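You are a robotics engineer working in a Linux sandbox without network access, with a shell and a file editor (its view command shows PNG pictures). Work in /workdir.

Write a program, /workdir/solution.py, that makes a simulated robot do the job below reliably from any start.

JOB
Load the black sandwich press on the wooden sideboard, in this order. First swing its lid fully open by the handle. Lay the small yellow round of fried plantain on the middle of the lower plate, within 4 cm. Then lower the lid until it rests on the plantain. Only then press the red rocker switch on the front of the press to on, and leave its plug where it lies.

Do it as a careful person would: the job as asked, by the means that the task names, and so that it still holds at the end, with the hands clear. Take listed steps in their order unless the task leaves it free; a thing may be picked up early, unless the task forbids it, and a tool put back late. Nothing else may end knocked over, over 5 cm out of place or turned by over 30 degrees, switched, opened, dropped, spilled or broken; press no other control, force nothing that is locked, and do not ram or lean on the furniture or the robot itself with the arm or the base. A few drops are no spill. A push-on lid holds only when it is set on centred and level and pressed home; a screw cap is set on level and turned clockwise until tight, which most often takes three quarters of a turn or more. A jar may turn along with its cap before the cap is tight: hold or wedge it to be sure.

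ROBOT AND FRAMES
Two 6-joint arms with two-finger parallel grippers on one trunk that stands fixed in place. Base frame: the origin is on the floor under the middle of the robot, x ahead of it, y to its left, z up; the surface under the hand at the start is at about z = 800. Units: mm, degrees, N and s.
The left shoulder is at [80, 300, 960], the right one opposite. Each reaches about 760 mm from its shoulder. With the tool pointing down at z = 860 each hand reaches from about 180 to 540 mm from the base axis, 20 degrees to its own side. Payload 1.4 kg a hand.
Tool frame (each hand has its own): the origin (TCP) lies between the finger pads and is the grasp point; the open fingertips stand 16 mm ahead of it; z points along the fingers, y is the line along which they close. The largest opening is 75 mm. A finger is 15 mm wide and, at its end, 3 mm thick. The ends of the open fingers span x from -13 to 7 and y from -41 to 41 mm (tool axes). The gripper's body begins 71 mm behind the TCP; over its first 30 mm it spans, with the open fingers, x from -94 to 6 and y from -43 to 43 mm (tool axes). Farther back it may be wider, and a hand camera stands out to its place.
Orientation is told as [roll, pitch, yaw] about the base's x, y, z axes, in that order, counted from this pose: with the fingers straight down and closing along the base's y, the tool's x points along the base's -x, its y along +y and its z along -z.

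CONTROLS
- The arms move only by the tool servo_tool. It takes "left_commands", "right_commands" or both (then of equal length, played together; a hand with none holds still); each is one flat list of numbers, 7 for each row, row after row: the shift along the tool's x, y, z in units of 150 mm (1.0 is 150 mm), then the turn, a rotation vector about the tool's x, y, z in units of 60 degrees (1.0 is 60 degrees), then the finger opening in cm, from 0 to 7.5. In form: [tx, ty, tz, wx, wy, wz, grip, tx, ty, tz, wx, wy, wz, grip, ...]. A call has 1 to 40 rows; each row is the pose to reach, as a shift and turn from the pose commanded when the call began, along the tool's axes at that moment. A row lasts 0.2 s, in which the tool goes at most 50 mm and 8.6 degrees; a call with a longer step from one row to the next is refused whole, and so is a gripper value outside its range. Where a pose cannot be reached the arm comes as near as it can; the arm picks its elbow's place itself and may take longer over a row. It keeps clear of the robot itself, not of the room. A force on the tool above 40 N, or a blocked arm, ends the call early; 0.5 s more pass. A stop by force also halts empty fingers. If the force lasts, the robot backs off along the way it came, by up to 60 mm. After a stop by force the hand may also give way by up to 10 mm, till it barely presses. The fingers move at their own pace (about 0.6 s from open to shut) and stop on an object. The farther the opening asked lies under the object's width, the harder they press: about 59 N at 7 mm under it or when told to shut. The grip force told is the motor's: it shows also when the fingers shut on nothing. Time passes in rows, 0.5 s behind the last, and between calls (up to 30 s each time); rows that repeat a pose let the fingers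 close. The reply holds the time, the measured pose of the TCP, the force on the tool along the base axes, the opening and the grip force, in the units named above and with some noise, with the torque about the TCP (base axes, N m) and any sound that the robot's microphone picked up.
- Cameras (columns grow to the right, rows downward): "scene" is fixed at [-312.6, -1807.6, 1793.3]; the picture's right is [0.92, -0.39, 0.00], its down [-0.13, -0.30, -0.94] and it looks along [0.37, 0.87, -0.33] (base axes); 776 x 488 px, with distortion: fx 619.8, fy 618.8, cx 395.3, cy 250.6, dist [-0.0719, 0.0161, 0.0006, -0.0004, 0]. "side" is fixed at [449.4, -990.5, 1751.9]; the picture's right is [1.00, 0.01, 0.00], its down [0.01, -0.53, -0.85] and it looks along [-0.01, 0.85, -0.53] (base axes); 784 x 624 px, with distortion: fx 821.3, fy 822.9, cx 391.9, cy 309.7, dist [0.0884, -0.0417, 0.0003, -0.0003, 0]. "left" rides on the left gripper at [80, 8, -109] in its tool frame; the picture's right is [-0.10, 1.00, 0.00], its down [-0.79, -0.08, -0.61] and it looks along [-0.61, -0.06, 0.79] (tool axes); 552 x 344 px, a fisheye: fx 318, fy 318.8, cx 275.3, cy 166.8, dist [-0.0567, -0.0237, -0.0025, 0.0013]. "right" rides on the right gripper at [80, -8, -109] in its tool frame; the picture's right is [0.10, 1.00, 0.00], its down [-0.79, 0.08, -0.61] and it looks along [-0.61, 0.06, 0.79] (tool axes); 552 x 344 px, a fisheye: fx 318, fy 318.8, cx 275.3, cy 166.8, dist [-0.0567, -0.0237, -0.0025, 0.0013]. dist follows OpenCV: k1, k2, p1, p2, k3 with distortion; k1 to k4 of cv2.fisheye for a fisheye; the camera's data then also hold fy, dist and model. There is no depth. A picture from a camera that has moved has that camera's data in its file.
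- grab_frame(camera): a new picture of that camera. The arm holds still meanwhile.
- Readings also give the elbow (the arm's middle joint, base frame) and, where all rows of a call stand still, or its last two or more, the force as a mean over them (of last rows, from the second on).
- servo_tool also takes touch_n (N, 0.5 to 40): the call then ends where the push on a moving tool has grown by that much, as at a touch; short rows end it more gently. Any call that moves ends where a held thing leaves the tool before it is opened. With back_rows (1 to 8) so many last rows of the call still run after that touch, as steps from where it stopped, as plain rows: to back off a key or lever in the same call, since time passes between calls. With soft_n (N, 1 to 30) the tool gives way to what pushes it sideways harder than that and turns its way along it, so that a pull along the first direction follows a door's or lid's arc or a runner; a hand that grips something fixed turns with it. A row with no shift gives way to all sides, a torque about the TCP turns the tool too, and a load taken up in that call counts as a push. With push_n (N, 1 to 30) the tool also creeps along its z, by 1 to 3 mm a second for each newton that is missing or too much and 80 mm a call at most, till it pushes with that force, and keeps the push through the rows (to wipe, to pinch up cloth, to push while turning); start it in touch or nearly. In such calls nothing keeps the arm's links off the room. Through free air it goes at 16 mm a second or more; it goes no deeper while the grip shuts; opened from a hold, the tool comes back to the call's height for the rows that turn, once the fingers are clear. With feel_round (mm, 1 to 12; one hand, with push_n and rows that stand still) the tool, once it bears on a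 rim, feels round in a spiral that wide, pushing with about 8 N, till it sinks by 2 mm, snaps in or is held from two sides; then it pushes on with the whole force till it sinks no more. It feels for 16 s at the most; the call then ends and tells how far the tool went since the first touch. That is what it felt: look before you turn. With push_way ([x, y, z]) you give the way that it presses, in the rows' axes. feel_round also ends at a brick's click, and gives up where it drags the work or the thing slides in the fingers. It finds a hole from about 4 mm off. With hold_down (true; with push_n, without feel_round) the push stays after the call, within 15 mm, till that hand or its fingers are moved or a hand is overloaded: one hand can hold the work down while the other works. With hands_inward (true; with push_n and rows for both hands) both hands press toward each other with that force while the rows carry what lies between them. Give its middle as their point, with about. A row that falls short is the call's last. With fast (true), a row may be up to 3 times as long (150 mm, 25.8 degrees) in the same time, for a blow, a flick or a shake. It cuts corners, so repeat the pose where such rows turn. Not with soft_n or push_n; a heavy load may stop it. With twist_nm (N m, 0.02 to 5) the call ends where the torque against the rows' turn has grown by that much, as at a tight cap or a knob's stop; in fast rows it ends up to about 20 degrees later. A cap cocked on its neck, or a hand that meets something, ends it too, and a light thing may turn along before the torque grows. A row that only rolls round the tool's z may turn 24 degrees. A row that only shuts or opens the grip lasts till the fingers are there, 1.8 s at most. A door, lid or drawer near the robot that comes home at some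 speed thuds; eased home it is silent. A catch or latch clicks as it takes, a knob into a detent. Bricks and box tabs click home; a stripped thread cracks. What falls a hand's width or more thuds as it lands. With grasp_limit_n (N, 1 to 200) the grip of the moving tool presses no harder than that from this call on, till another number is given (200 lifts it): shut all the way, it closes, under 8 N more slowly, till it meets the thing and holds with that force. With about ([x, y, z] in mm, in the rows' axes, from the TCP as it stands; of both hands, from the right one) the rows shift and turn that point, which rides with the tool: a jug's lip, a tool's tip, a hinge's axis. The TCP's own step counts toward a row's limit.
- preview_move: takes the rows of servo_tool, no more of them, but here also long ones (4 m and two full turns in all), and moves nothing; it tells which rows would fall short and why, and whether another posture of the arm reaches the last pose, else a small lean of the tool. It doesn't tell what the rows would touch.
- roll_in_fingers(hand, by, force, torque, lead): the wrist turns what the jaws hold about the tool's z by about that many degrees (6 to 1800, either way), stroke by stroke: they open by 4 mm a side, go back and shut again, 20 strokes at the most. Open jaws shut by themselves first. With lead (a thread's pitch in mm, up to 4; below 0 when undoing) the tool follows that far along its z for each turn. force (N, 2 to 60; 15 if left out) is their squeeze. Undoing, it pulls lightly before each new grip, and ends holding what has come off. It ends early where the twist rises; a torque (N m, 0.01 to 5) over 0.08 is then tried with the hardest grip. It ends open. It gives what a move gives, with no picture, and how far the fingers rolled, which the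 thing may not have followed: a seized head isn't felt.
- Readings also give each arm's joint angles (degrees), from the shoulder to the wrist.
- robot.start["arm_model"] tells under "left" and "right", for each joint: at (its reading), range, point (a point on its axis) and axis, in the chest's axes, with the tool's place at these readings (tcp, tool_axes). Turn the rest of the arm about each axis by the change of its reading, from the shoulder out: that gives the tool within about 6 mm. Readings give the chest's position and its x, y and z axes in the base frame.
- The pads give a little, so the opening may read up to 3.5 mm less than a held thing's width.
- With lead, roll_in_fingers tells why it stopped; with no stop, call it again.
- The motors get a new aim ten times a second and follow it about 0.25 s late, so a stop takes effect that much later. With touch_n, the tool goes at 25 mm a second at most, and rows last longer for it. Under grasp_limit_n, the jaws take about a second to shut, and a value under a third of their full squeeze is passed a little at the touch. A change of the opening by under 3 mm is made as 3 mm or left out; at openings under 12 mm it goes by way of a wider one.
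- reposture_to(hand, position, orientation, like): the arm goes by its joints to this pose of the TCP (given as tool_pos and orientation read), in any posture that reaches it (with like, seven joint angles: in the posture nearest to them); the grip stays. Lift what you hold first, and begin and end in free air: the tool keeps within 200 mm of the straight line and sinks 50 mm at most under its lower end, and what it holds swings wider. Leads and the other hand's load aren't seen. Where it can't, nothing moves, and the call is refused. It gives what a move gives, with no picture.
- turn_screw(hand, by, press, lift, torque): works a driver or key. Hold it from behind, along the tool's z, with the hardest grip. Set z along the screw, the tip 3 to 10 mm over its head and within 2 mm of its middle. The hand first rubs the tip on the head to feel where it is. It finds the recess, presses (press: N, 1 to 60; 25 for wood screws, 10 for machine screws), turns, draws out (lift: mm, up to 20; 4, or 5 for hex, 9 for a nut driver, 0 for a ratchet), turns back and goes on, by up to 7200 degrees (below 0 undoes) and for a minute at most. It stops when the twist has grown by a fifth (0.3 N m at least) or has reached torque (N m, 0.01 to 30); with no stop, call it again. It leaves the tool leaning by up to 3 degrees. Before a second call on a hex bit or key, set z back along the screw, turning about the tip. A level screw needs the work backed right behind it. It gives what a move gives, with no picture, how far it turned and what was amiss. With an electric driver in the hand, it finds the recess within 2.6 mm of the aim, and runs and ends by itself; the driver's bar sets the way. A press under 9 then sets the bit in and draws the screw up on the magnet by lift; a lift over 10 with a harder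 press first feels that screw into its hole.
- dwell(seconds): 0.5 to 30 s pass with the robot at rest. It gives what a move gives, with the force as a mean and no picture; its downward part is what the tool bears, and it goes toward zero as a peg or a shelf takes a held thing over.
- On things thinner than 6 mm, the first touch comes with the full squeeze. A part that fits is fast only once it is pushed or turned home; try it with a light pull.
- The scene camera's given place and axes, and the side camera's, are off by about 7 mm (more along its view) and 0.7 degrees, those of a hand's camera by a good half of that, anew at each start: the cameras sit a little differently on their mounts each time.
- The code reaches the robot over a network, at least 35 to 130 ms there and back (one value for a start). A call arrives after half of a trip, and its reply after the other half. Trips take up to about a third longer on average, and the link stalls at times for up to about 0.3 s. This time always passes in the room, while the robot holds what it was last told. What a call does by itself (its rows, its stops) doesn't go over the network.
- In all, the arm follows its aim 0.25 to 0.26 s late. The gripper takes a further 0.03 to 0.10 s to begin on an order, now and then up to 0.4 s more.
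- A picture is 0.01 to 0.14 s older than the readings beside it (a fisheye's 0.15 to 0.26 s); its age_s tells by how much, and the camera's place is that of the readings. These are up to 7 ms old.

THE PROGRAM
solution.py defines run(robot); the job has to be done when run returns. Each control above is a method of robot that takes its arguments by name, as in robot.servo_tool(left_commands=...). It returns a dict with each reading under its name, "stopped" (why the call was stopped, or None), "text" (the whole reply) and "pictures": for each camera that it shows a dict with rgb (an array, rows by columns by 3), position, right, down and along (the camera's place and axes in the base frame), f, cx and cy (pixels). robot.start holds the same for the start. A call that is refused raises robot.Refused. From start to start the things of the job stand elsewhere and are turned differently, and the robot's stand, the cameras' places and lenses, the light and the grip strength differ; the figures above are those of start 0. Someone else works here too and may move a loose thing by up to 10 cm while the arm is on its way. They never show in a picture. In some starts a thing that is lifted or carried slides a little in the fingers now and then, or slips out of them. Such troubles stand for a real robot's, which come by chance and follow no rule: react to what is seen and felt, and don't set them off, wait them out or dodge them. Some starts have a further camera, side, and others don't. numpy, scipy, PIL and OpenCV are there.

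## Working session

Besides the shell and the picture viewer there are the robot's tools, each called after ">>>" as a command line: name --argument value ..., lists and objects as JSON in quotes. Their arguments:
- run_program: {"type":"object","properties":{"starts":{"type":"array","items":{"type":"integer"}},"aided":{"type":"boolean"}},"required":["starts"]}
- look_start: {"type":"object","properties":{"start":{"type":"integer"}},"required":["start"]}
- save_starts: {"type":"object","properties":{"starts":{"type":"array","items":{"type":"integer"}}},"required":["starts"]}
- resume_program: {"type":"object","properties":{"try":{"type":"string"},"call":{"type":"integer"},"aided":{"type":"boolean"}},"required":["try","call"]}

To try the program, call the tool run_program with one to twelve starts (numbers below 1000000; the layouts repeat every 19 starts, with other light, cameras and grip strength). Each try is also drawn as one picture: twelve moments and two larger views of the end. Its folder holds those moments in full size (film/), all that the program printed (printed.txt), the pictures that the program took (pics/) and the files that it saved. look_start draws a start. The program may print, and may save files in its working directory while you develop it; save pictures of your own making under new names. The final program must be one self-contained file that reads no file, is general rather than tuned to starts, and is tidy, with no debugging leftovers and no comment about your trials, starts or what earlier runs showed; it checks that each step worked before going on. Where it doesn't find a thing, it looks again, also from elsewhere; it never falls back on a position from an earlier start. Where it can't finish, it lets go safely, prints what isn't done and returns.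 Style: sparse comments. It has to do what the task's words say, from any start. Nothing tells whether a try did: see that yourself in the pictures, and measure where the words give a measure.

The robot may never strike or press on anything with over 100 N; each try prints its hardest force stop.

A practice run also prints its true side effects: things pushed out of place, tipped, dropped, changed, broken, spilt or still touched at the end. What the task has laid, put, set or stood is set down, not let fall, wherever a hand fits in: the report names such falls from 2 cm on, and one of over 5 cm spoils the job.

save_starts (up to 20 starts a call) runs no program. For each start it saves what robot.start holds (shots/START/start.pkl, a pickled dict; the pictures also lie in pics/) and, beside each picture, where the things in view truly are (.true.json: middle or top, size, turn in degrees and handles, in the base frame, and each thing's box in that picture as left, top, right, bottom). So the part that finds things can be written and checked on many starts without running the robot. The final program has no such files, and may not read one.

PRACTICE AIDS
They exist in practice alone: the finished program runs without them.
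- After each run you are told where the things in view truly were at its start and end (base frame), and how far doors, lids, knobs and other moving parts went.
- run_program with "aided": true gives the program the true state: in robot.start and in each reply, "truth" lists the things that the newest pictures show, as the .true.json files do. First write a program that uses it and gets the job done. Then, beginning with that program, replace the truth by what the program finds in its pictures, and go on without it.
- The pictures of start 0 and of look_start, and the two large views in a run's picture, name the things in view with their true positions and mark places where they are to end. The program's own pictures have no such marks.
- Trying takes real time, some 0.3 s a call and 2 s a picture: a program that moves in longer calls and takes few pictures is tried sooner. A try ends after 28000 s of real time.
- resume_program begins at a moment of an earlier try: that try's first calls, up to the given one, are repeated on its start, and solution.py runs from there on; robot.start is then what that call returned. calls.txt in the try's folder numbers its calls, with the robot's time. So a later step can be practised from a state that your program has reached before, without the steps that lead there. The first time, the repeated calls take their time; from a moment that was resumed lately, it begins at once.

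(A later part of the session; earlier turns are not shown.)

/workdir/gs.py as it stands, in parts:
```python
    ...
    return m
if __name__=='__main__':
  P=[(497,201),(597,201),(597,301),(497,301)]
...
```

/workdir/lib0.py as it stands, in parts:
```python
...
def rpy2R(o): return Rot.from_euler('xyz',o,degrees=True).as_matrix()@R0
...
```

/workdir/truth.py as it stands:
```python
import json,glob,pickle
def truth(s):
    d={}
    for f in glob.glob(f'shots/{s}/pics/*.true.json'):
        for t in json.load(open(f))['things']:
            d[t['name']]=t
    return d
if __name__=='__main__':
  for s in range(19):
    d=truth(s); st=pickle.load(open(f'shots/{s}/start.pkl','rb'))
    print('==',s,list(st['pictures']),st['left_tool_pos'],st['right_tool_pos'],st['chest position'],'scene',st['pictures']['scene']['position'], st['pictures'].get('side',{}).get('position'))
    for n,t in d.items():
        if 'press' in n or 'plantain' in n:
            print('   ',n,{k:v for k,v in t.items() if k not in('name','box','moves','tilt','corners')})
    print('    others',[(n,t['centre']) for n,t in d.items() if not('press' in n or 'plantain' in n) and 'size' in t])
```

View /tmp/a.png

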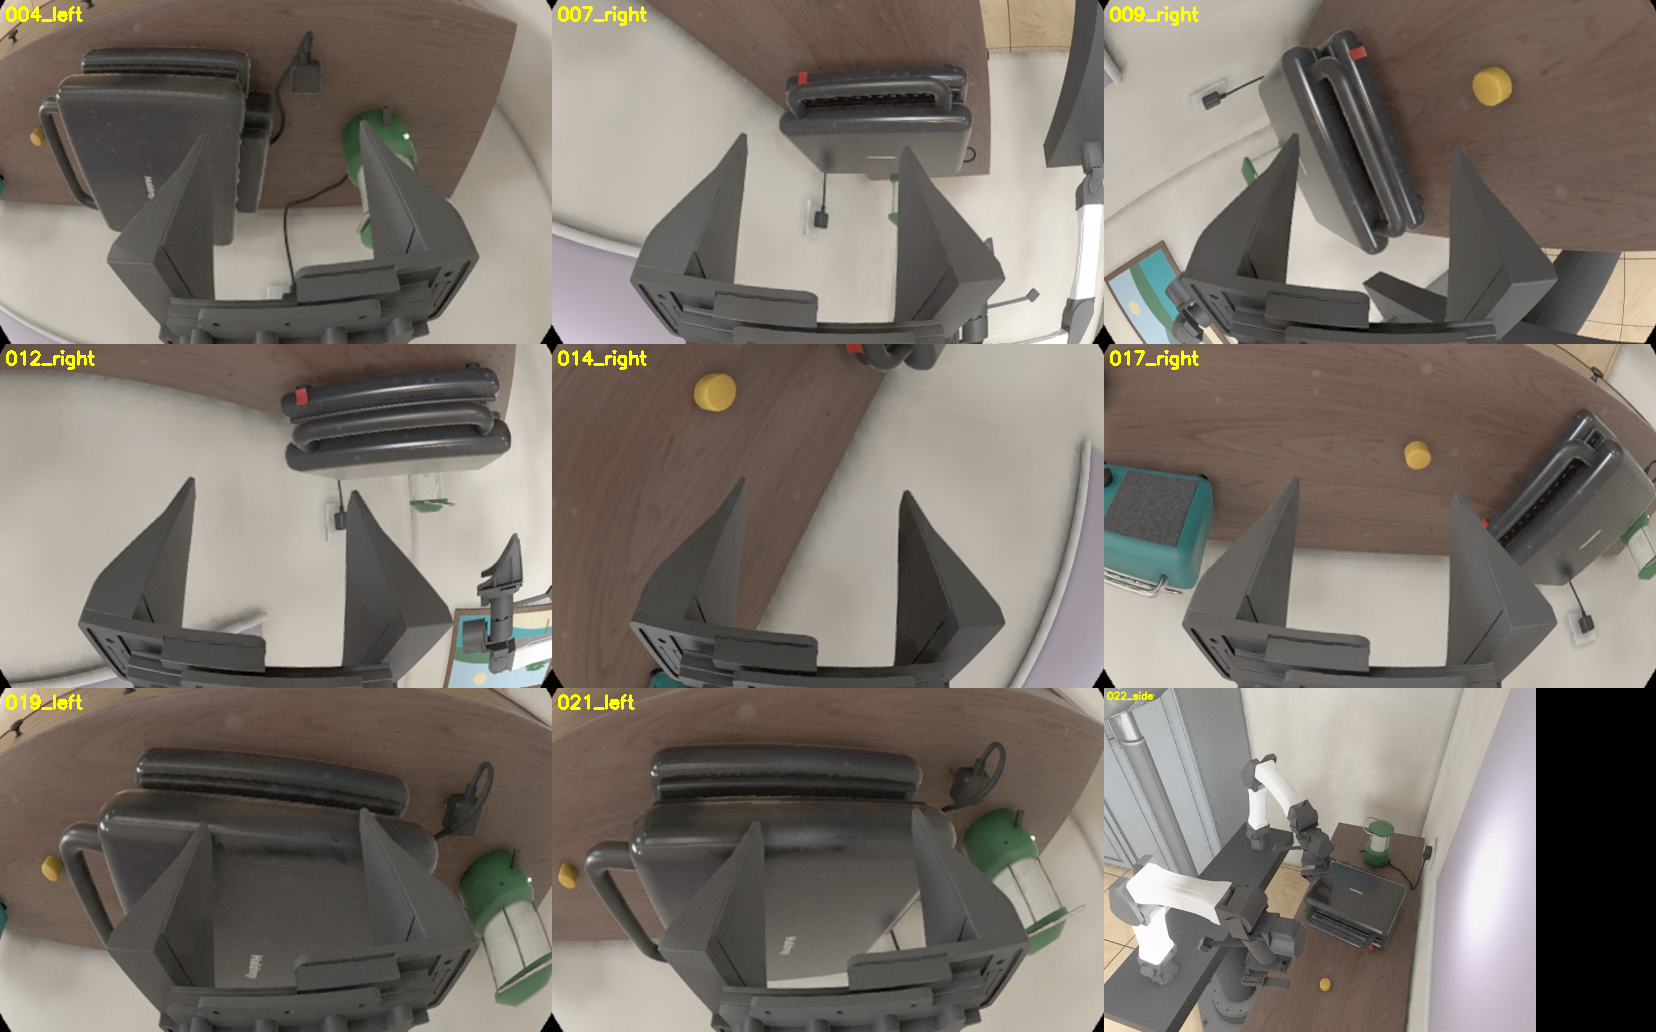

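```bash
cd /workdir; cat > cam.py <<'E'
import numpy as np,cv2
def camR(p): 
    R=np.array([p['right'],p['down'],p['along']],float); u,_,v=np.linalg.svd(R); return u@v
def distort(p,X):
    d=np.asarray(p['dist'],float)
    if p['model']=='fisheye':
        r=np.hypot(X[...,0],X[...,1])+1e-9; t=np.arctan2(r,X[...,2]); t2=t*t
        k=t*(1+t2*(d[0]+t2*(d[1]+t2*(d[2]+t2*d[3]))))/r
        x,y=X[...,0]*k,X[...,1]*k
    else:
        a,b=X[...,0]/X[...,2],X[...,1]/X[...,2]; r=a*a+b*b; k=1+r*(d[0]+r*(d[1]+r*d[4]))
        x=a*k+2*d[2]*a*b+d[3]*(r+2*a*a); y=b*k+d[2]*(r+2*b*b)+2*d[3]*a*b
    return np.stack([x*p['f']+p['cx'],y*p['fy']+p['cy']],-1)
def proj(p,P): return distort(p,(np.asarray(P,float)-p['position'])@camR(p).T)
E
python3 -c "
import pickle,cv2,numpy as np
from cam import *
from lib0 import *
out=[]
for s,c in [(9,'side'),(6,'scene'),(10,'side')]:
    st=pickle.load(open(f'shots/{s}/start.pkl','rb')); p=st['pictures'][c]
    tp=np.array(st['right_tool_pos']); R=rpy2R(st['right_orientation'])
    sy=-39 if s!=10 else 39
    c0=proj(p,tp+R@[-30,0,-90]); r=int(175*p['f']/np.linalg.norm(tp-p['position']))
    x0,y0=int(c0[0]-r),int(c0[1]-r); k=600/(2*r)
    im=cv2.warpAffine(p['rgb'],np.array([[k,0,-x0*k],[0,k,-y0*k]]),(600,600),flags=cv2.INTER_CUBIC); im=(255*(im/255.)**.55).astype(np.uint8)
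    def L(a,b,col):
        u=(proj(p,[tp+R@a,tp+R@b])-[x0,y0])*k; cv2.line(im,tuple(u[0].astype(int)),tuple(u[1].astype(int)),col,1)
    for x in range(-100,21,20): L([x,sy,20],[x,sy,-100],(255,255,0) if x==0 else (0,200,255))
    for z in range(-100,21,20): L([-100,sy,z],[20,sy,z],(255,255,0) if z==0 else (0,200,255))
    for z in range(-260,-100,20): L([-160,0,z],[-60,0,z],(255,0,255))
    for x in range(-160,-59,20): L([x,0,-260],[x,0,-120],(255,0,255))
    L([80,-8,-109],[0,-8,-109],(255,0,0))
    out.append(im)
cv2.imwrite('/tmp/a.png',np.hstack(out)[:,:,::-1])
"
```

```text
(no output)
```

View /tmp/a.png

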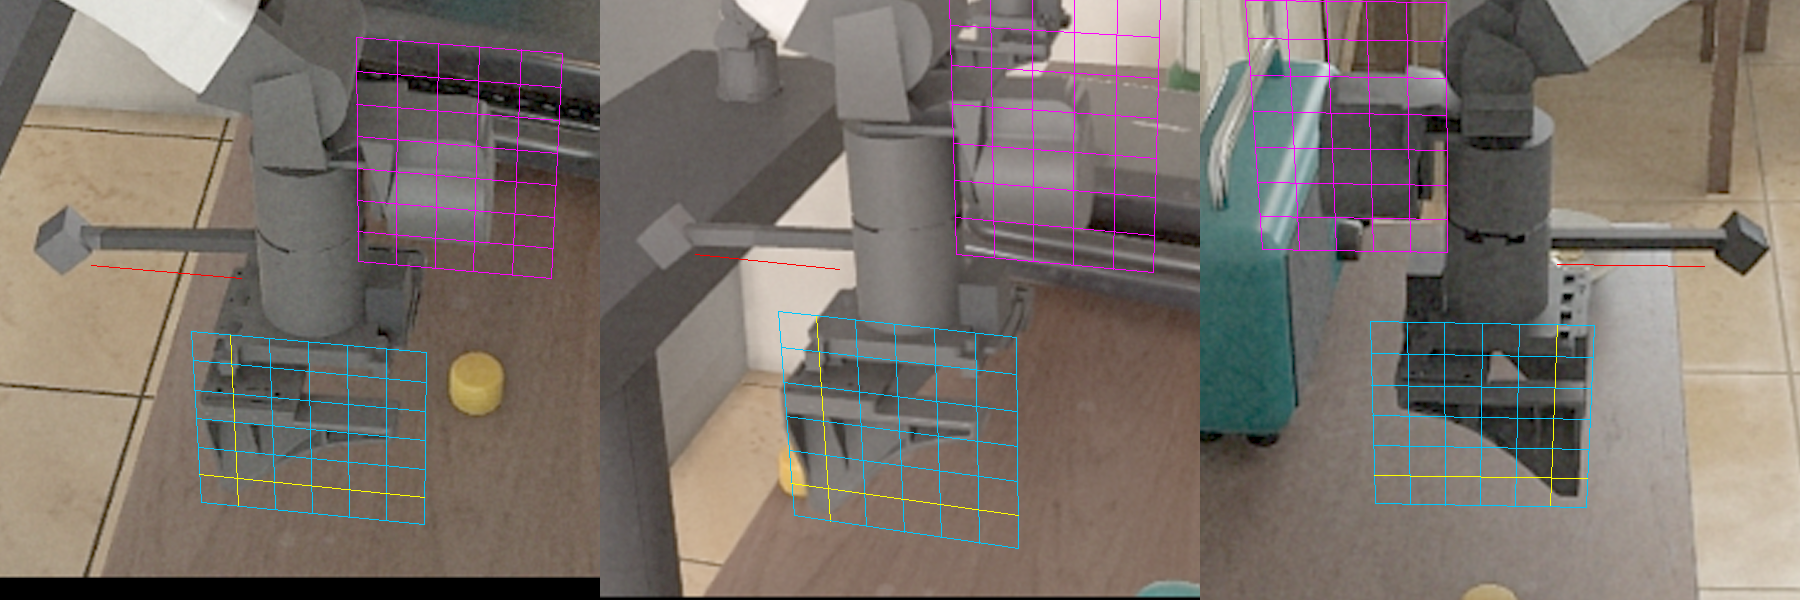

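```bash
cd /workdir; cat > lib1.py <<'E'
import numpy as np, cv2, pickle
from scipy.spatial.transform import Rotation as Rot
np.set_printoptions(precision=1,suppress=True,linewidth=170)
DOWN=np.diag([-1.,1,-1])
def expm(w): return Rot.from_rotvec(w,degrees=True).as_matrix()
def logm(R): return Rot.from_matrix(R).as_rotvec(degrees=True)
def rx(a): return expm([a,0,0])
def ry(a): return expm([0,a,0])
def rz(a): return expm([0,0,a])
def aim(head,dip,roll=0): return rz(head)@ry(dip-90)@DOWN@rz(roll)
class Short(Exception): pass
class Arm:
    def __init__(s,robot,side,st=None):
        st=st or robot.start
        s.robot=robot; s.side=side; s.reply=st
        m=st['arm_model'][side]; I=s.idx=[i for i,a in enumerate(m['axis']) if any(a)]
        o=np.array(st['chest position'])
        s.at=np.array(m['at'])[I]; s.rng=np.array(m['range'])[I]; s.pt=np.array(m['point'])[I]+o
        s.ax=np.array(m['axis'])[I]; s.ax/=np.linalg.norm(s.ax,axis=1)[:,None]
        s.tcp=np.array(m['tcp'])+o; s.R0=Rot.from_matrix(np.array(m['tool_axes']).T).as_matrix()
        s.grip=75; s.sync()
    def sync(s):
        s.p,s.R=s.measured(); s.q=s.ik(s.p,s.R,np.array(s.reply[s.side+'_joint angles'])[s.idx])[0]
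    def get(s,k): return np.array(s.reply[s.side+'_'+k])
    def measured(s): return s.get('tool_pos'),Rot.from_euler('xyz',s.get('orientation'),degrees=True).as_matrix()@DOWN
    def chain(s,q):
        R=np.eye(3); t=np.zeros(3); P=[];A=[]
        for pt,ax,Q in zip(s.pt,s.ax,expm(s.ax*(np.asarray(q)-s.at)[:,None])):
            P.append(R@pt+t); A.append(R@ax); t=t+R@(pt-Q@pt); R=R@Q
        return R@s.tcp+t,R@s.R0,np.array(P),np.array(A)
    def ik(s,p,R,q0=None):
        q=np.array(s.q if q0 is None else q0,float)
        for _ in range(40):
            pp,RR,P,A=s.chain(q)
            e=np.r_[p-pp,3.5*logm(R@RR.T)]
            if np.linalg.norm(e)<0.05: break
            J=np.vstack([np.cross(A,pp-P).T,200*A.T])
            dq=np.degrees(np.linalg.solve(J.T@J+25*np.eye(6),J.T@e)); dq*=min(1,20/max(abs(dq).max(),1e-9))
            q=np.clip(q+dq,s.rng[:,0],s.rng[:,1])
        return q,np.minimum(q-s.rng[:,0],s.rng[:,1]-q).min() if np.linalg.norm(e)<0.5 else -np.linalg.norm(e)
    def play(s,poses,grip=None,tag='',**kw):
        if grip is not None: s.grip=grip
        q=s.q
        for p,R in poses:
            q,m=s.ik(p,R,q)
            if m<1: raise Short(f'{tag} {p} {q} {m}')
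        for k in range(0,len(poses),40):
            part=poses[k:k+40]; rows=[]
            for p,R in part: rows+=[*(s.R.T@(p-s.p)/150),*(logm(s.R.T@R)/60),s.grip/10]
            s.reply=s.robot.servo_tool(**{s.side+'_commands':[float(v) for v in rows]},**kw)
            head=s.reply['text'].split('\nt: ')[0]
            if not head.startswith('t: '): print('  NOTE',head[:400])
            if s.reply['stopped']:
                s.sync(); break
            s.p,s.R=part[-1]; s.q=q
        s.show(tag); return s.reply['stopped']
    def show(s,tag=''):
        p,R=s.measured()
        print(tag,s.side[0],'t',s.reply['t'],'p',p,'dp',p-s.p,'dR',logm(R@s.R.T),'F',s.get('contact_force'),'op',s.get('opening'),s.get('gripper_force'),'q',np.round(s.get('joint angles')).astype(int)[s.idx])
    def line(s,p,R=None,mm=20,deg=5,hold=0,**kw):
        R=s.R if R is None else R; p=np.array(p,float); w=logm(R@s.R.T)
        n=int(max(1,np.ceil(np.linalg.norm(p-s.p)/mm),np.ceil(np.linalg.norm(w)/deg)))
        return s.play([(s.p+(p-s.p)*i/n,expm(w*i/n)@s.R) for i in range(1,n+1)]+[(p,R)]*hold,**kw)
    def swing(s,p,R,mm=30,deg=6,**kw):
        q,m=s.ik(np.array(p,float),R)
        if m<1: raise Short(f'swing {p} {q} {m}')
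        n=1
        while True:
            P=[s.chain(s.q+(q-s.q)*i/n)[:2] for i in range(n+1)]
            if all(np.linalg.norm(a[0]-b[0])<mm and np.linalg.norm(logm(a[1]@b[1].T))<deg for a,b in zip(P,P[1:])): break
            n+=max(1,n//4)
        return s.play(P[1:],**kw)
LOG=[]
def snap(robot,cam,name,arm=None):
    r=robot.grab_frame(camera=cam); d=dict(name=name,cam=cam,pic=r['pictures'][cam],truth=r.get('truth'))
    if arm: d.update(tool=arm.measured(),opening=float(arm.get('opening')),q=arm.get('joint angles'))
    LOG.append(d); pickle.dump(LOG,open('log.pkl','wb')); return r
def thing(r,name):
    t=r['truth']; t=t['things'] if isinstance(t,dict) else t
    return next((x for x in t if x['name']==name),None)
def bar_grasp(beta,phi):
    b=np.radians(beta); z=np.array([np.cos(b),0,-np.sin(b)]); x=np.array([-np.sin(b),0,-np.cos(b)])
    return rx(phi)@np.c_[x,np.cross(z,x),z]
E
cat > e2.py <<'E'
def run(robot):
    L=Arm(robot,'left'); Rr=Arm(robot,'right')
    t=thing(robot.start,'sandwich press plate'); o=np.array(t['pivot']); Rp=rz(-10)
    Rr.line(Rr.p+[0,0,100],aim(0,80),tag='up')
    Rr.swing([400,-280,1050],aim(60,60),tag='v1'); snap(robot,'right','r1',Rr)
    L.line(L.p+[-20,0,120],aim(0,80),tag='up')
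    L.swing([330,200,1130],aim(-20,62),tag='v1'); snap(robot,'left','l1',L)
    G=bar_grasp(28,38); n=rx(38)@[0,0,1]; g=np.array([-35,-301,14])-8*n
    def at(a,back=0,up=0):
        Rl=Rp@rx(-a); return o+Rl@(g+up*n-back*G[:,2]),Rl@G
    L.swing(*at(0,60,130),tag='pre0',grip=60); snap(robot,'left','l2',L)
    L.line(*at(0,30,60),tag='pre1'); snap(robot,'left','l3',L)
    L.line(*at(0,0,0),mm=8,tag='in',hold=2); snap(robot,'left','l4',L);snap(robot,'right','r2',Rr); snap(robot,'side','s1')
    L.play([(L.p,L.R)]*6,grip=0,grasp_limit_n=30,tag='shut'); snap(robot,'left','l5',L)
    for a0 in range(0,100,20):
        if L.play([at(a) for a in np.arange(a0+2,a0+21,2)]+[at(a0+20)]*2,tag=f'a{a0+20}'): break
        r=snap(robot,'right','ra',Rr); print('  lid',thing(r,'sandwich press plate'))
    snap(robot,'left','l6',L); snap(robot,'side','s2')
    L.play([(L.p,L.R)]*4,grip=45,tag='loose'); snap(robot,'left','l7',L)
    Rr.swing([400,-200,1080],aim(55,50),tag='v1'); r=snap(robot,'right','r3',Rr); print('  lid',thing(r,'sandwich press plate'))
    Rr.swing([420,-30,1020],aim(45,50),tag='v1'); snap(robot,'right','r4',Rr); snap(robot,'scene','s3')
E
cat lib1.py e2.py > solution.py
cat > mock.py <<'E'
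import pickle,sys,numpy as np,json,importlib
from truth import truth
import solution as S
from scipy.spatial.transform import Rotation as Rot
class Mock:
    Refused=Exception
    def __init__(s,n):
        s.start=pickle.load(open(f'shots/{n}/start.pkl','rb')); s.start['truth']=list(truth(n).values()); s.st=dict(s.start)
        s.arms={h:S.Arm(s,h) for h in('left','right')}
    def servo_tool(s,left_commands=None,right_commands=None,**k):
        for h,c in(('left',left_commands),('right',right_commands)):
            if c is None: continue
            a=s.arms[h]; c=np.array(c).reshape(-1,7); p,R=a.p,a.R
            for r in c: a.p=p+R@r[:3]*150; a.R=R@S.expm(r[3:6]*60); a.q=a.ik(a.p,a.R)[0]
            s.st[h+'_tool_pos']=a.p; s.st[h+'_orientation']=Rot.from_matrix(a.R@S.DOWN.T).as_euler('xyz',degrees=True); s.st[h+'_joint angles']=np.insert(a.q,2,0)
        return dict(s.st)
    def grab_frame(s,camera): return dict(s.start)
    def dwell(s,seconds): return dict(s.st)
S.run(Mock(int(sys.argv[1])))
E
python3 mock.py 8 | cut -c1-170 | grep -v lid
```

```text
up r t 0.0 p [ 396.9 -299.9  984.6] dp [0. 0. 0.] dR [0. 0. 0.] F [-0.2  0.9  0.3] op 75.0 0.0 q [ 0 15 86 69 90  0]
v1 r t 0.0 p [ 400. -280. 1050.] dp [0. 0. 0.] dR [-0.  0. -0.] F [-0.2  0.9  0.3] op 75.0 0.0 q [ -3   8  81  77  63 -60]
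up l t 0.0 p [ 285.3  300.2 1004.6] dp [0. 0. 0.] dR [0. 0. 0.] F [-1.   0.5  0.2] op 75.0 0.0 q [  0 -10 107  73  90   0]
v1 l t 0.0 p [ 330.  200. 1130.] dp [0. 0. 0.] dR [-0. -0.  0.] F [-1.   0.5  0.2] op 75.0 0.0 q [20 -4 74 82 90  0]
pre0 l t 0.0 p [ 392.  -121.2 1003.3] dp [ 0. -0.  0.] dR [ 0.  0. -0.] F [-1.   0.5  0.2] op 75.0 0.0 q [ 67  49  49  50 154  14]
pre1 l t 0.0 p [427.1 -74.8 937.1] dp [ 0. -0.  0.] dR [-0.  0. -0.] F [-1.   0.5  0.2] op 75.0 0.0 q [ 61  41  80  18 151   3]
in l t 0.0 p [461.1 -34.5 878.7] dp [ 0. -0.  0.] dR [-0.  0. -0.] F [-1.   0.5  0.2] op 75.0 0.0 q [ 55  42  94  -4 146  -5]
shut l t 0.0 p [461.1 -34.5 878.7] dp [ 0. -0.  0.] dR [-0.  0. -0.] F [-1.   0.5  0.2] op 75.0 0.0 q [ 55  42  94  -4 146  -5]
a20 l t 0.0 p [464.7 -14.3 979.5] dp [ 0. -0.  0.] dR [-0.  0. -0.] F [-1.   0.5  0.2] op 75.0 0.0 q [ 50  24  95   9 133   7]
a40 l t 0.0 p [ 474.    38.6 1067.2] dp [ 0. -0.  0.] dR [-0.  0. -0.] F [-1.   0.5  0.2] op 75.0 0.0 q [ 39   8  95  18 114  16]
a60 l t 0.0 p [ 488.   117.9 1131.3] dp [ 0. -0.  0.] dR [-0.  0. -0.] F [-1.   0.5  0.2] op 75.0 0.0 q [21  0 93 23 89 24]
a80 l t 0.0 p [ 504.9  213.9 1163.9] dp [0. 0. 0.] dR [-0.  0. -0.] F [-1.   0.5  0.2] op 75.0 0.0 q [-2  0 91 23 60 33]
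a100 l t 0.0 p [ 522.8  315.2 1161.2] dp [0. 0. 0.] dR [-0.  0.  0.] F [-1.   0.5  0.2] op 75.0 0.0 q [-21   9  89  14  36  46]
loose l t 0.0 p [ 522.8  315.2 1161.2] dp [0. 0. 0.] dR [-0.  0.  0.] F [-1.   0.5  0.2] op 75.0 0.0 q [-21   9  89  14  36  46]
v1 r t 0.0 p [ 400. -200. 1080.] dp [0. 0. 0.] dR [-0.  0. -0.] F [-0.2  0.9  0.3] op 75.0 0.0 q [  8   1  85  64  62 -40]
v1 r t 0.0 p [ 420.  -30. 1020.] dp [ 0. -0.  0.] dR [-0. -0.  0.] F [-0.2  0.9  0.3] op 75.0 0.0 q [35 13 87 40 84 -7]
```

```bash
cd /workdir; sed -i 's/Rr.swing(\[400,-280,1050\],aim(60,60)/Rr.swing([420,-330,1050],aim(60,58)/' e2.py; cat lib1.py e2.py > solution.py; python3 mock.py 8 | head -2
```

```text
up r t 0.0 p [ 396.9 -299.9  984.6] dp [0. 0. 0.] dR [0. 0. 0.] F [-0.2  0.9  0.3] op 75.0 0.0 q [ 0 15 86 69 90  0]
v1 r t 0.0 p [ 420. -330. 1050.] dp [0. 0. 0.] dR [-0.  0.  0.] F [-0.2  0.9  0.3] op 75.0 0.0 q [-12  15  73  82  60 -70]
```

>>> run_program --starts '[8]' --aided true

```text
start 8: the program ran to its end; ended at 45 s after 35 calls; force stops 0; side effects: none; picture: runs/004_start8/film.png
truly, at the start (base frame, mm): sandwich press plate middle [522.0, 113.0, 893.0], turned to -0.0 degrees (shut 0.0, open 100.0); fried plantain round middle [505.0, -172.0, 811.0], turned 135.0 degrees; sandwich press switch middle [611.0, -19.0, 828.0], turned to -7.0 degrees (shut -7.0, open 7.0); sandwich press plug middle [429.0, 320.0, 821.0], turned -90.0 degrees; sandwich press cord middle [453.0, 294.0, 837.0]; lantern switch middle [486.0, 430.0, 835.0], turned to -0.0 degrees (shut 0.0, open 44.0); lantern bail middle [504.0, 430.0, 978.0], turned to 0.1 degrees (shut -80.0, open 80.0); storm lantern middle [550.0, 430.0, 897.0], turned -90.0 degrees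; sandwich press middle [526.0, 135.0, 834.0], turned -10.0 degrees; radio middle [602.0, -571.0, 896.0], turned -95.0 degrees; radio volume knob middle [546.0, -618.0, 856.0], turned to 0.0 degrees (shut 0.0, open 270.0); coin middle [394.0, -654.0, 811.0], turned 129.0 degrees; top sideboard drawer middle [464.0, -50.0, 630.0], slid to 0.0 (shut 0.0, open 308.0); trinket dish middle [410.0, -670.0, 812.0], turned 90.0 degrees; door key middle [410.0, -670.0, 812.0], turned 120.0 degrees; coin middle [432.0, -670.0, 809.0], turned 170.0 degrees
truly, at the end (base frame, mm): sandwich press plate middle [555.0, 296.0, 1006.0], turned to 100.0 degrees (shut 0.0, open 100.0); fried plantain round middle [505.0, -172.0, 811.0], turned 135.0 degrees; second sandwich press plate top [523.0, 119.0, 858.0], turned -10.0 degrees; sandwich press switch middle [611.0, -19.0, 828.0], turned to -7.0 degrees (shut -7.0, open 7.0); lantern bail middle [504.0, 430.0, 978.0], turned to 0.1 degrees (shut -80.0, open 80.0); storm lantern plug middle [738.0, 300.0, 1000.0], turned -90.0 degrees; sandwich press middle [526.0, 135.0, 834.0], turned -10.0 degrees; storm lantern middle [550.0, 430.0, 897.0], turned -90.0 degrees; sandwich press cord middle [453.0, 294.0, 837.0]; sandwich press plug middle [429.0, 320.0, 821.0], turned -90.0 degrees; storm lantern cord middle [692.0, 335.0, 845.0]; top sideboard drawer middle [464.0, -50.0, 630.0], slid to 0.0 (shut 0.0, open 308.0)
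truly, parts that move: sandwich press plate turns from 0 (shut) to 100 (open) degrees: -0 at the start, -0 to 100 on the way, 100 at the end; sandwich press switch turns from -7 (shut) to 7 (open) degrees: -7 at the start, -7 to -7 on the way, -7 at the end; lantern switch turns from 0 (shut) to 44 (open) degrees: -0 at the start, -0 to -0 on the way, -0 at the end; lantern bail turns from -80 (shut) to 80 (open) degrees: 0.1 at the start, 0.1 to 0.1 on the way, 0.1 at the end; radio volume knob turns from 0 (shut) to 270 (open) degrees: 0 at the start, 0 to 0 on the way, 0 at the end; top sideboard drawer slides from 0 (shut) to 308 (open) mm: 0 at the start, 0 to 0 on the way, 0 at the end; radio tuning knob turns from 0 (shut) to 270 (open) degrees: 0 at the start, 0 to 0 on the way, 0 at the end
[ 0.  -1.2  1.5] op 22.4 30.5 q [ 56  42  94  -4 147  -5]
a20 l t 25.4 p [463.8 -20.5 958.5] dp [ -0.9  -6.2 -21. ] dR [ 1.2  2.1 -1.9] F [ 5.2 -6.3 -4. ] op 22.0 27.0 q [ 50  26  96   8 131   7]
  lid {'name': 'sandwich press plate', 'centre': [524.0, 122.0, 927.0], 'handles': [[497.0, -32.0, 960.0]], 'moves': 'turns', 'axis': [-0.98, 0.17, 0.0], 'pivot': [547.0, 251.0, 871.0], 'now': 14.5, 'shut_open': [0.0, 100.0]}
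a40 l t 28.6 p [ 473.1   28.1 1049.5] dp [ -0.9 -10.5 -17.7] dR [ 0.7  1.5 -1.9] F [ 3.  -3.7 -3.2] op 22.0 26.9 q [ 40  10  96  16 113  16]
  lid {'name': 'sandwich press plate', 'centre': [529.0, 150.0, 969.0], 'handles': [[505.0, 16.0, 1055.0]], 'moves': 'turns', 'axis': [-0.98, 0.17, 0.0], 'pivot': [547.0, 251.0, 871.0], 'now': 34.8, 'shut_open': [0.0, 100.0]}
a60 l t 31.8 p [ 486.8  106.3 1119.3] dp [ -1.2 -11.6 -12. ] dR [-0.4  1.1 -2. ] F [ 1.2 -3.6 -3.1] op 22.0 26.7 q [22  1 94 22 88 24]
  lid {'name': 'sandwich press plate', 'centre': [536.0, 191.0, 1000.0], 'handles': [[519.0, 96.0, 1128.0]], 'moves': 'turns', 'axis': [-0.98, 0.17, 0.0], 'pivot': [547.0, 251.0, 871.0], 'now': 55.8, 'shut_open': [0.0, 100.0]}
a80 l t 35.0 p [ 504.6  208.6 1158.5] dp [-0.3 -5.3 -5.4] dR [ 0.1  0.3 -1. ] F [ 0.  -2.4 -4.3] op 22.0 27.2 q [-2  0 91 22 60 33]
  lid {'name': 'sandwich press plate', 'centre': [545.0, 243.0, 1013.0], 'handles': [[538.0, 202.0, 1168.0]], 'moves': 'turns', 'axis': [-0.98, 0.17, 0.0], 'pivot': [547.0, 251.0, 871.0], 'now': 77.8, 'shut_open': [0.0, 100.0]}
a100 l t 38.2 p [ 523.9  314.8 1156.8] dp [ 1.1 -0.4 -4.4] dR [0.8 0.3 0.1] F [-1.2 -2.1 -3.5] op 22.0 27.6 q [-21  10  89  14  36  45]
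  lid {'name': 'sandwich press plate', 'centre': [554.0, 294.0, 1007.0], 'handles': [[557.0, 312.0, 1166.0]], 'moves': 'turns', 'axis': [-0.98, 0.17, 0.0], 'pivot': [547.0, 251.0, 871.0], 'now': 99.1, 'shut_open': [0.0, 100.0]}
loose l t 40.4 p [ 524.8  314.9 1157.7] dp [ 2.  -0.3 -3.5] dR [0.5 0.1 0.3] F [ 2.2 -0.2  0.3] op 45.1 0.1 q [-21  10  89  14  36  46]
v1 r t 42.2 p [ 400.4 -200.5 1078.4] dp [ 0.4 -0.5 -1.6] dR [0.  0.5 0.5] F [ 2.3 -1.4  0.5] op 75.0 0.2 q [  7   2  85  65  61 -40]
  lid {'name': 'sandwich press plate', 'centre': [555.0, 296.0, 1006.0], 'handles': [[558.0, 316.0, 1165.0]], 'moves': 'turns', 'axis': [-0.98, 0.17, 0.0], 'pivot': [547.0, 251.0, 871.0], 'now': 100.0, 'shut_open': [0.0, 100.0]}
v1 r t 44.6 p [ 418.3  -31.1 1023.9] dp [-1.7 -1.1  3.9] dR [ 0.1 -0.1  0.3] F [2.7 1.1 2.7] op 75.0 0.1 q [35 12 87 41 84 -8]
```

```bash
cd /workdir; head -9 runs/004_start8/printed.txt; ls runs/004_start8/pics/*.png | xargs -n1 basename | tr '\n' ' '; python3 -c "
import pickle
L=pickle.load(open('runs/004_start8/log.pkl','rb'))
print([t for t in L[-2]['truth'] if 'second' in t['name']])"; cat > vl.py <<'E'
import sys,cv2,numpy as np,pickle
def grid(ims,cols,w,out='/tmp/a.png',asp=344/552):
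    h=int(w*asp); t=[]
    for im in ims:
        s=min(w/im.shape[1],h/im.shape[0]); r=cv2.resize(im,None,fx=s,fy=s,interpolation=cv2.INTER_AREA if s<1 else cv2.INTER_CUBIC)
        c=np.zeros((h,w,3),np.uint8); r=r[:h,:w]; c[:r.shape[0],:r.shape[1]]=r; t.append(c)
    while len(t)%cols: t.append(np.zeros_like(t[0]))
    cv2.imwrite(out,np.vstack([np.hstack(t[i:i+cols]) for i in range(0,len(t),cols)])[:,:,::-1])
def bright(im,txt='',g=0.65):
    im=(255*(im/255.)**g).astype(np.uint8).copy(); cv2.putText(im,txt,(5,20),0,0.6,(255,255,0),2); return im
if __name__=='__main__':
    L=pickle.load(open(sys.argv[1]+'/log.pkl','rb'))
    grid([bright(d['pic']['rgb'],f"{i} {d['name']}") for i,d in enumerate(L) if not sys.argv[4:] or d['name'] in sys.argv[4:] or str(i) in sys.argv[4:]],int(sys.argv[2]),int(sys.argv[3]))
E
python3 vl.py runs/004_start8 3 552 r1 l1 l2 l3 l4 r2 l5 10 l7 r3 r4 s2
```

```text
up r t 1.7 p [ 396.4 -299.6  980.2] dp [-0.5  0.3 -4.4] dR [-0.2  0.6  0.1] F [-6.3  0.5 -4.1] op 75.0 0.0 q [ 0 15 87 69 90  0]
v1 r t 4.8 p [ 419.7 -329.8 1047.4] dp [-0.3  0.2 -2.6] dR [-0.3  0.5 -0.3] F [1.  0.9 0.1] op 75.0 0.0 q [-12  15  73  82  60 -69]
up l t 7.0 p [ 285.4  300.  1001.4] dp [ 0.1 -0.2 -3.2] dR [-0.1  0.2 -0.2] F [ 0.1  0.3 -2.7] op 75.0 0.1 q [  0  -9 107  72  90   0]
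v1 l t 8.9 p [ 330.4  201.7 1129.2] dp [ 0.4  1.7 -0.8] dR [-0.3 -0.2 -0.2] F [-0.9  1.1 -2.4] op 75.0 0.0 q [20 -4 74 81 90  0]
pre0 l t 12.9 p [ 390.8 -122.1 1003.7] dp [-1.2 -0.9  0.4] dR [-0.4  0.4 -0.4] F [ 2.4 -9.7  1.2] op 60.1 0.0 q [ 68  49  50  50 154  14]
pre1 l t 14.7 p [426.5 -74.8 931.6] dp [-0.6  0.  -5.5] dR [0.6 0.1 0.2] F [ 2.2 -7.8 -0.4] op 60.1 0.0 q [ 62  42  80  18 151   4]
in l t 17.9 p [461.  -36.7 887.2] dp [-0.1 -2.2  8.5] dR [-0.8 -0.6  0.2] F [-0.6  0.9  1.6] op 60.1 0.1 q [ 56  42  94  -4 147  -4]
shut l t 22.2 p [461.2 -35.4 884.2] dp [ 0.1 -0.9  5.5] dR [ 0.1 -0.4  0. ] F [ 0.  -1.2  1.5] op 22.4 30.5 q [ 56  42  94  -4 147  -5]
a20 l t 25.4 p [463.8 -20.5 958.5] dp [ -0.9  -6.2 -21. ] dR [ 1.2  2.1 -1.9] F [ 5.2 -6.3 -4. ] op 22.0 27.0 q [ 50  26  96   8 131   7]
000_left.png 000_right.png 000_scene.png 000_side.png 003_right.png 007_left.png 010_left.png 012_left.png 014_left.png 016_right.png 017_side.png 019_left.png 022_right.png 024_right.png 027_right.png 029_right.png 032_right.png 033_left.png 034_side.png 036_left.png 038_right.png 041_right.png 042_scene.png [{'name': 'second sandwich press plate', 'top': [523.0, 119.0, 858.0], 'size': [250.0, 179.0], 'yaw': -10.0}]
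```

View /tmp/a.png

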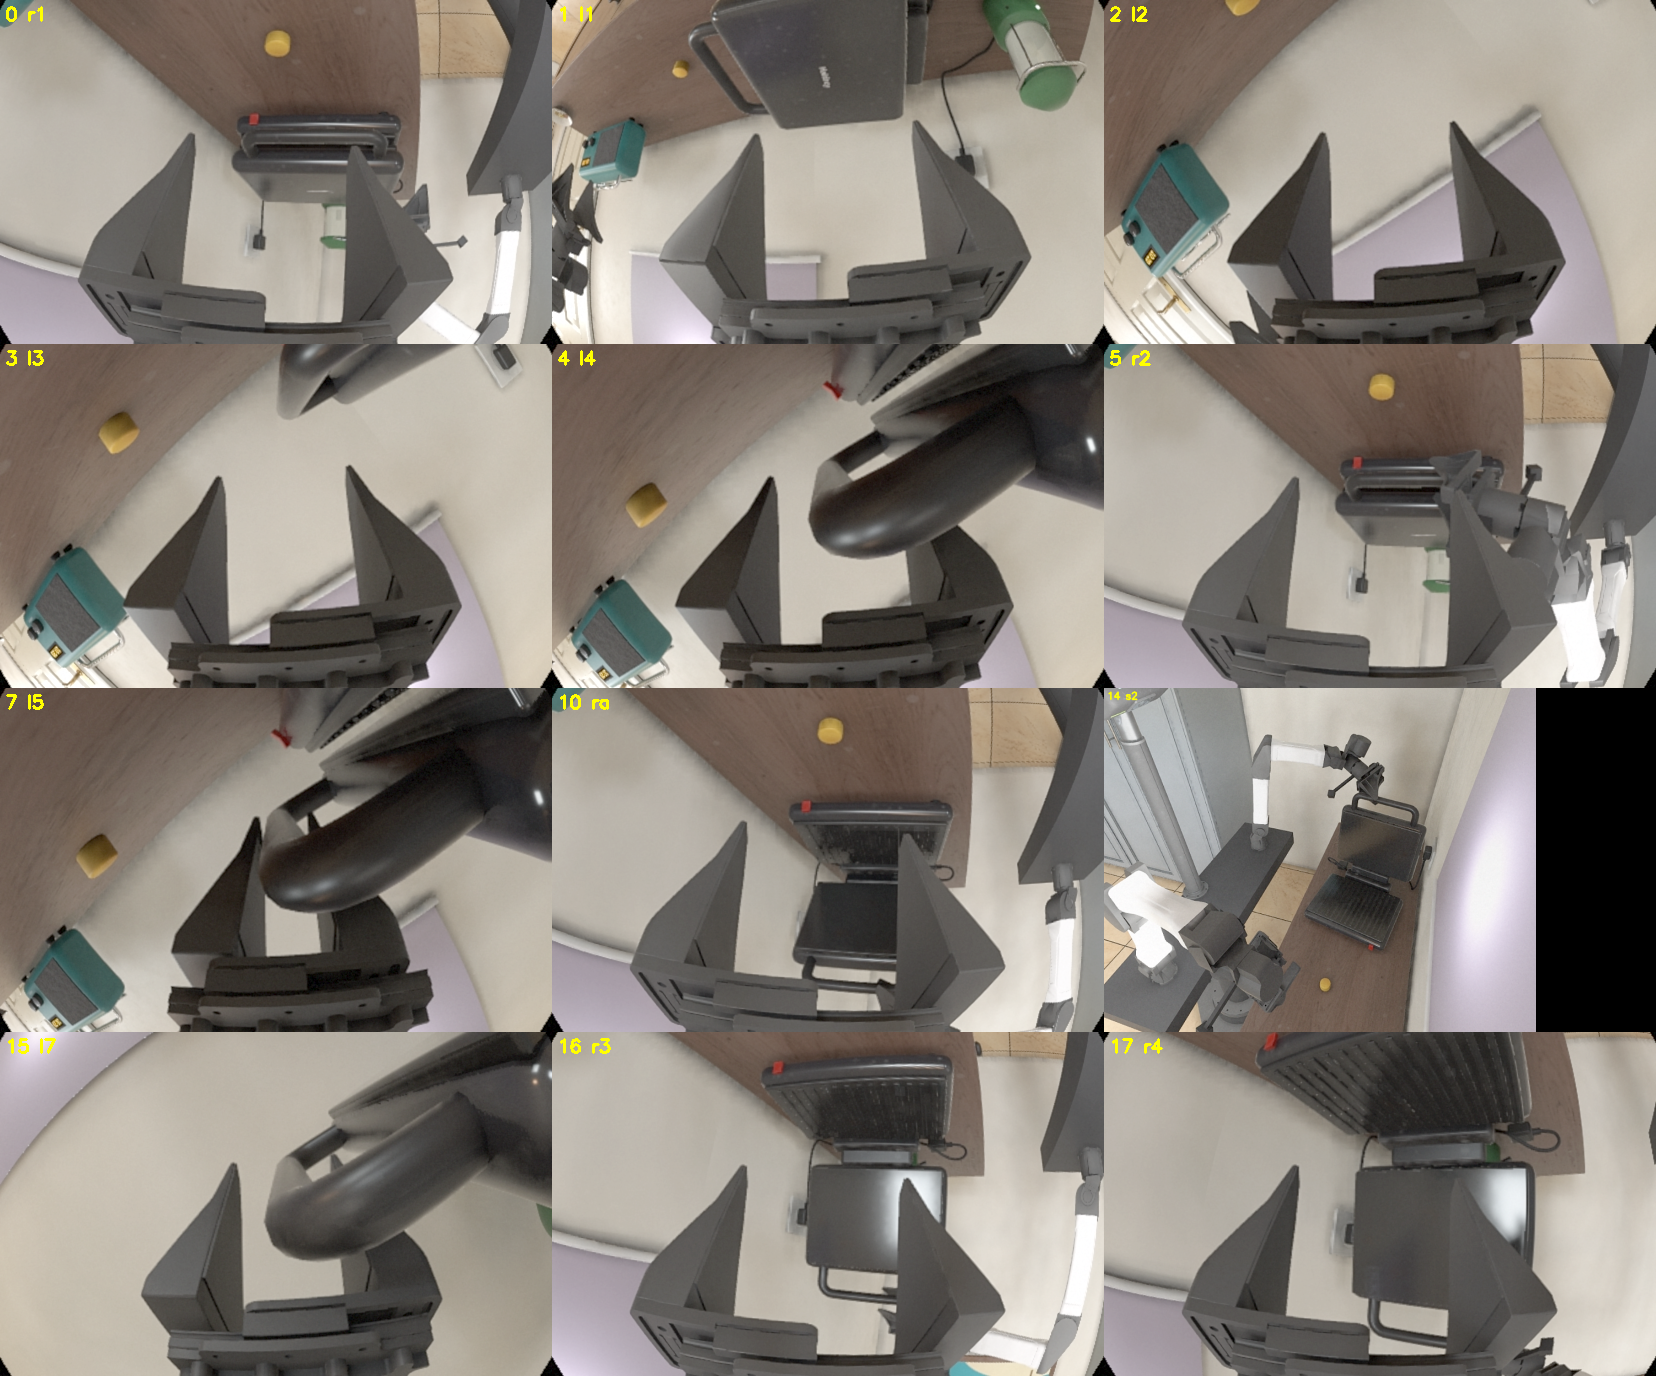

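```bash
cd /workdir; cat > rect.py <<'E'
from cam import *
import pickle
def rectify(p,target,f,w,h,up=(0,0,1)):
    z=np.array(target,float)-p['position']; z/=np.linalg.norm(z); x=np.cross(z,up); x/=np.linalg.norm(x); y=np.cross(z,x)
    u,v=np.meshgrid(np.arange(w)-w/2,np.arange(h)-h/2); D=u[...,None]*x+v[...,None]*y+f*z
    m=distort(p,D@camR(p).T).astype(np.float32); return cv2.remap(p['rgb'],m[...,0],m[...,1],cv2.INTER_CUBIC)
if __name__=='__main__':
    from vl import *
    A=pickle.load(open('runs/003_start8/log.pkl','rb')); B=pickle.load(open('runs/004_start8/log.pkl','rb'))
    P=[(A[2][2]['pictures']['right'],[510,10,870],780),(A[3][2]['pictures']['right'],[510,10,870],780),(A[0][2]['pictures']['left'],[450,120,860],650),(B[16]['pic'],[520,100,860],950)]
    grid([bright(rectify(p,t,f,880,550),g=.5) for p,t,f in P],2,880)
E
python3 rect.py
```

```text
(no output)
```

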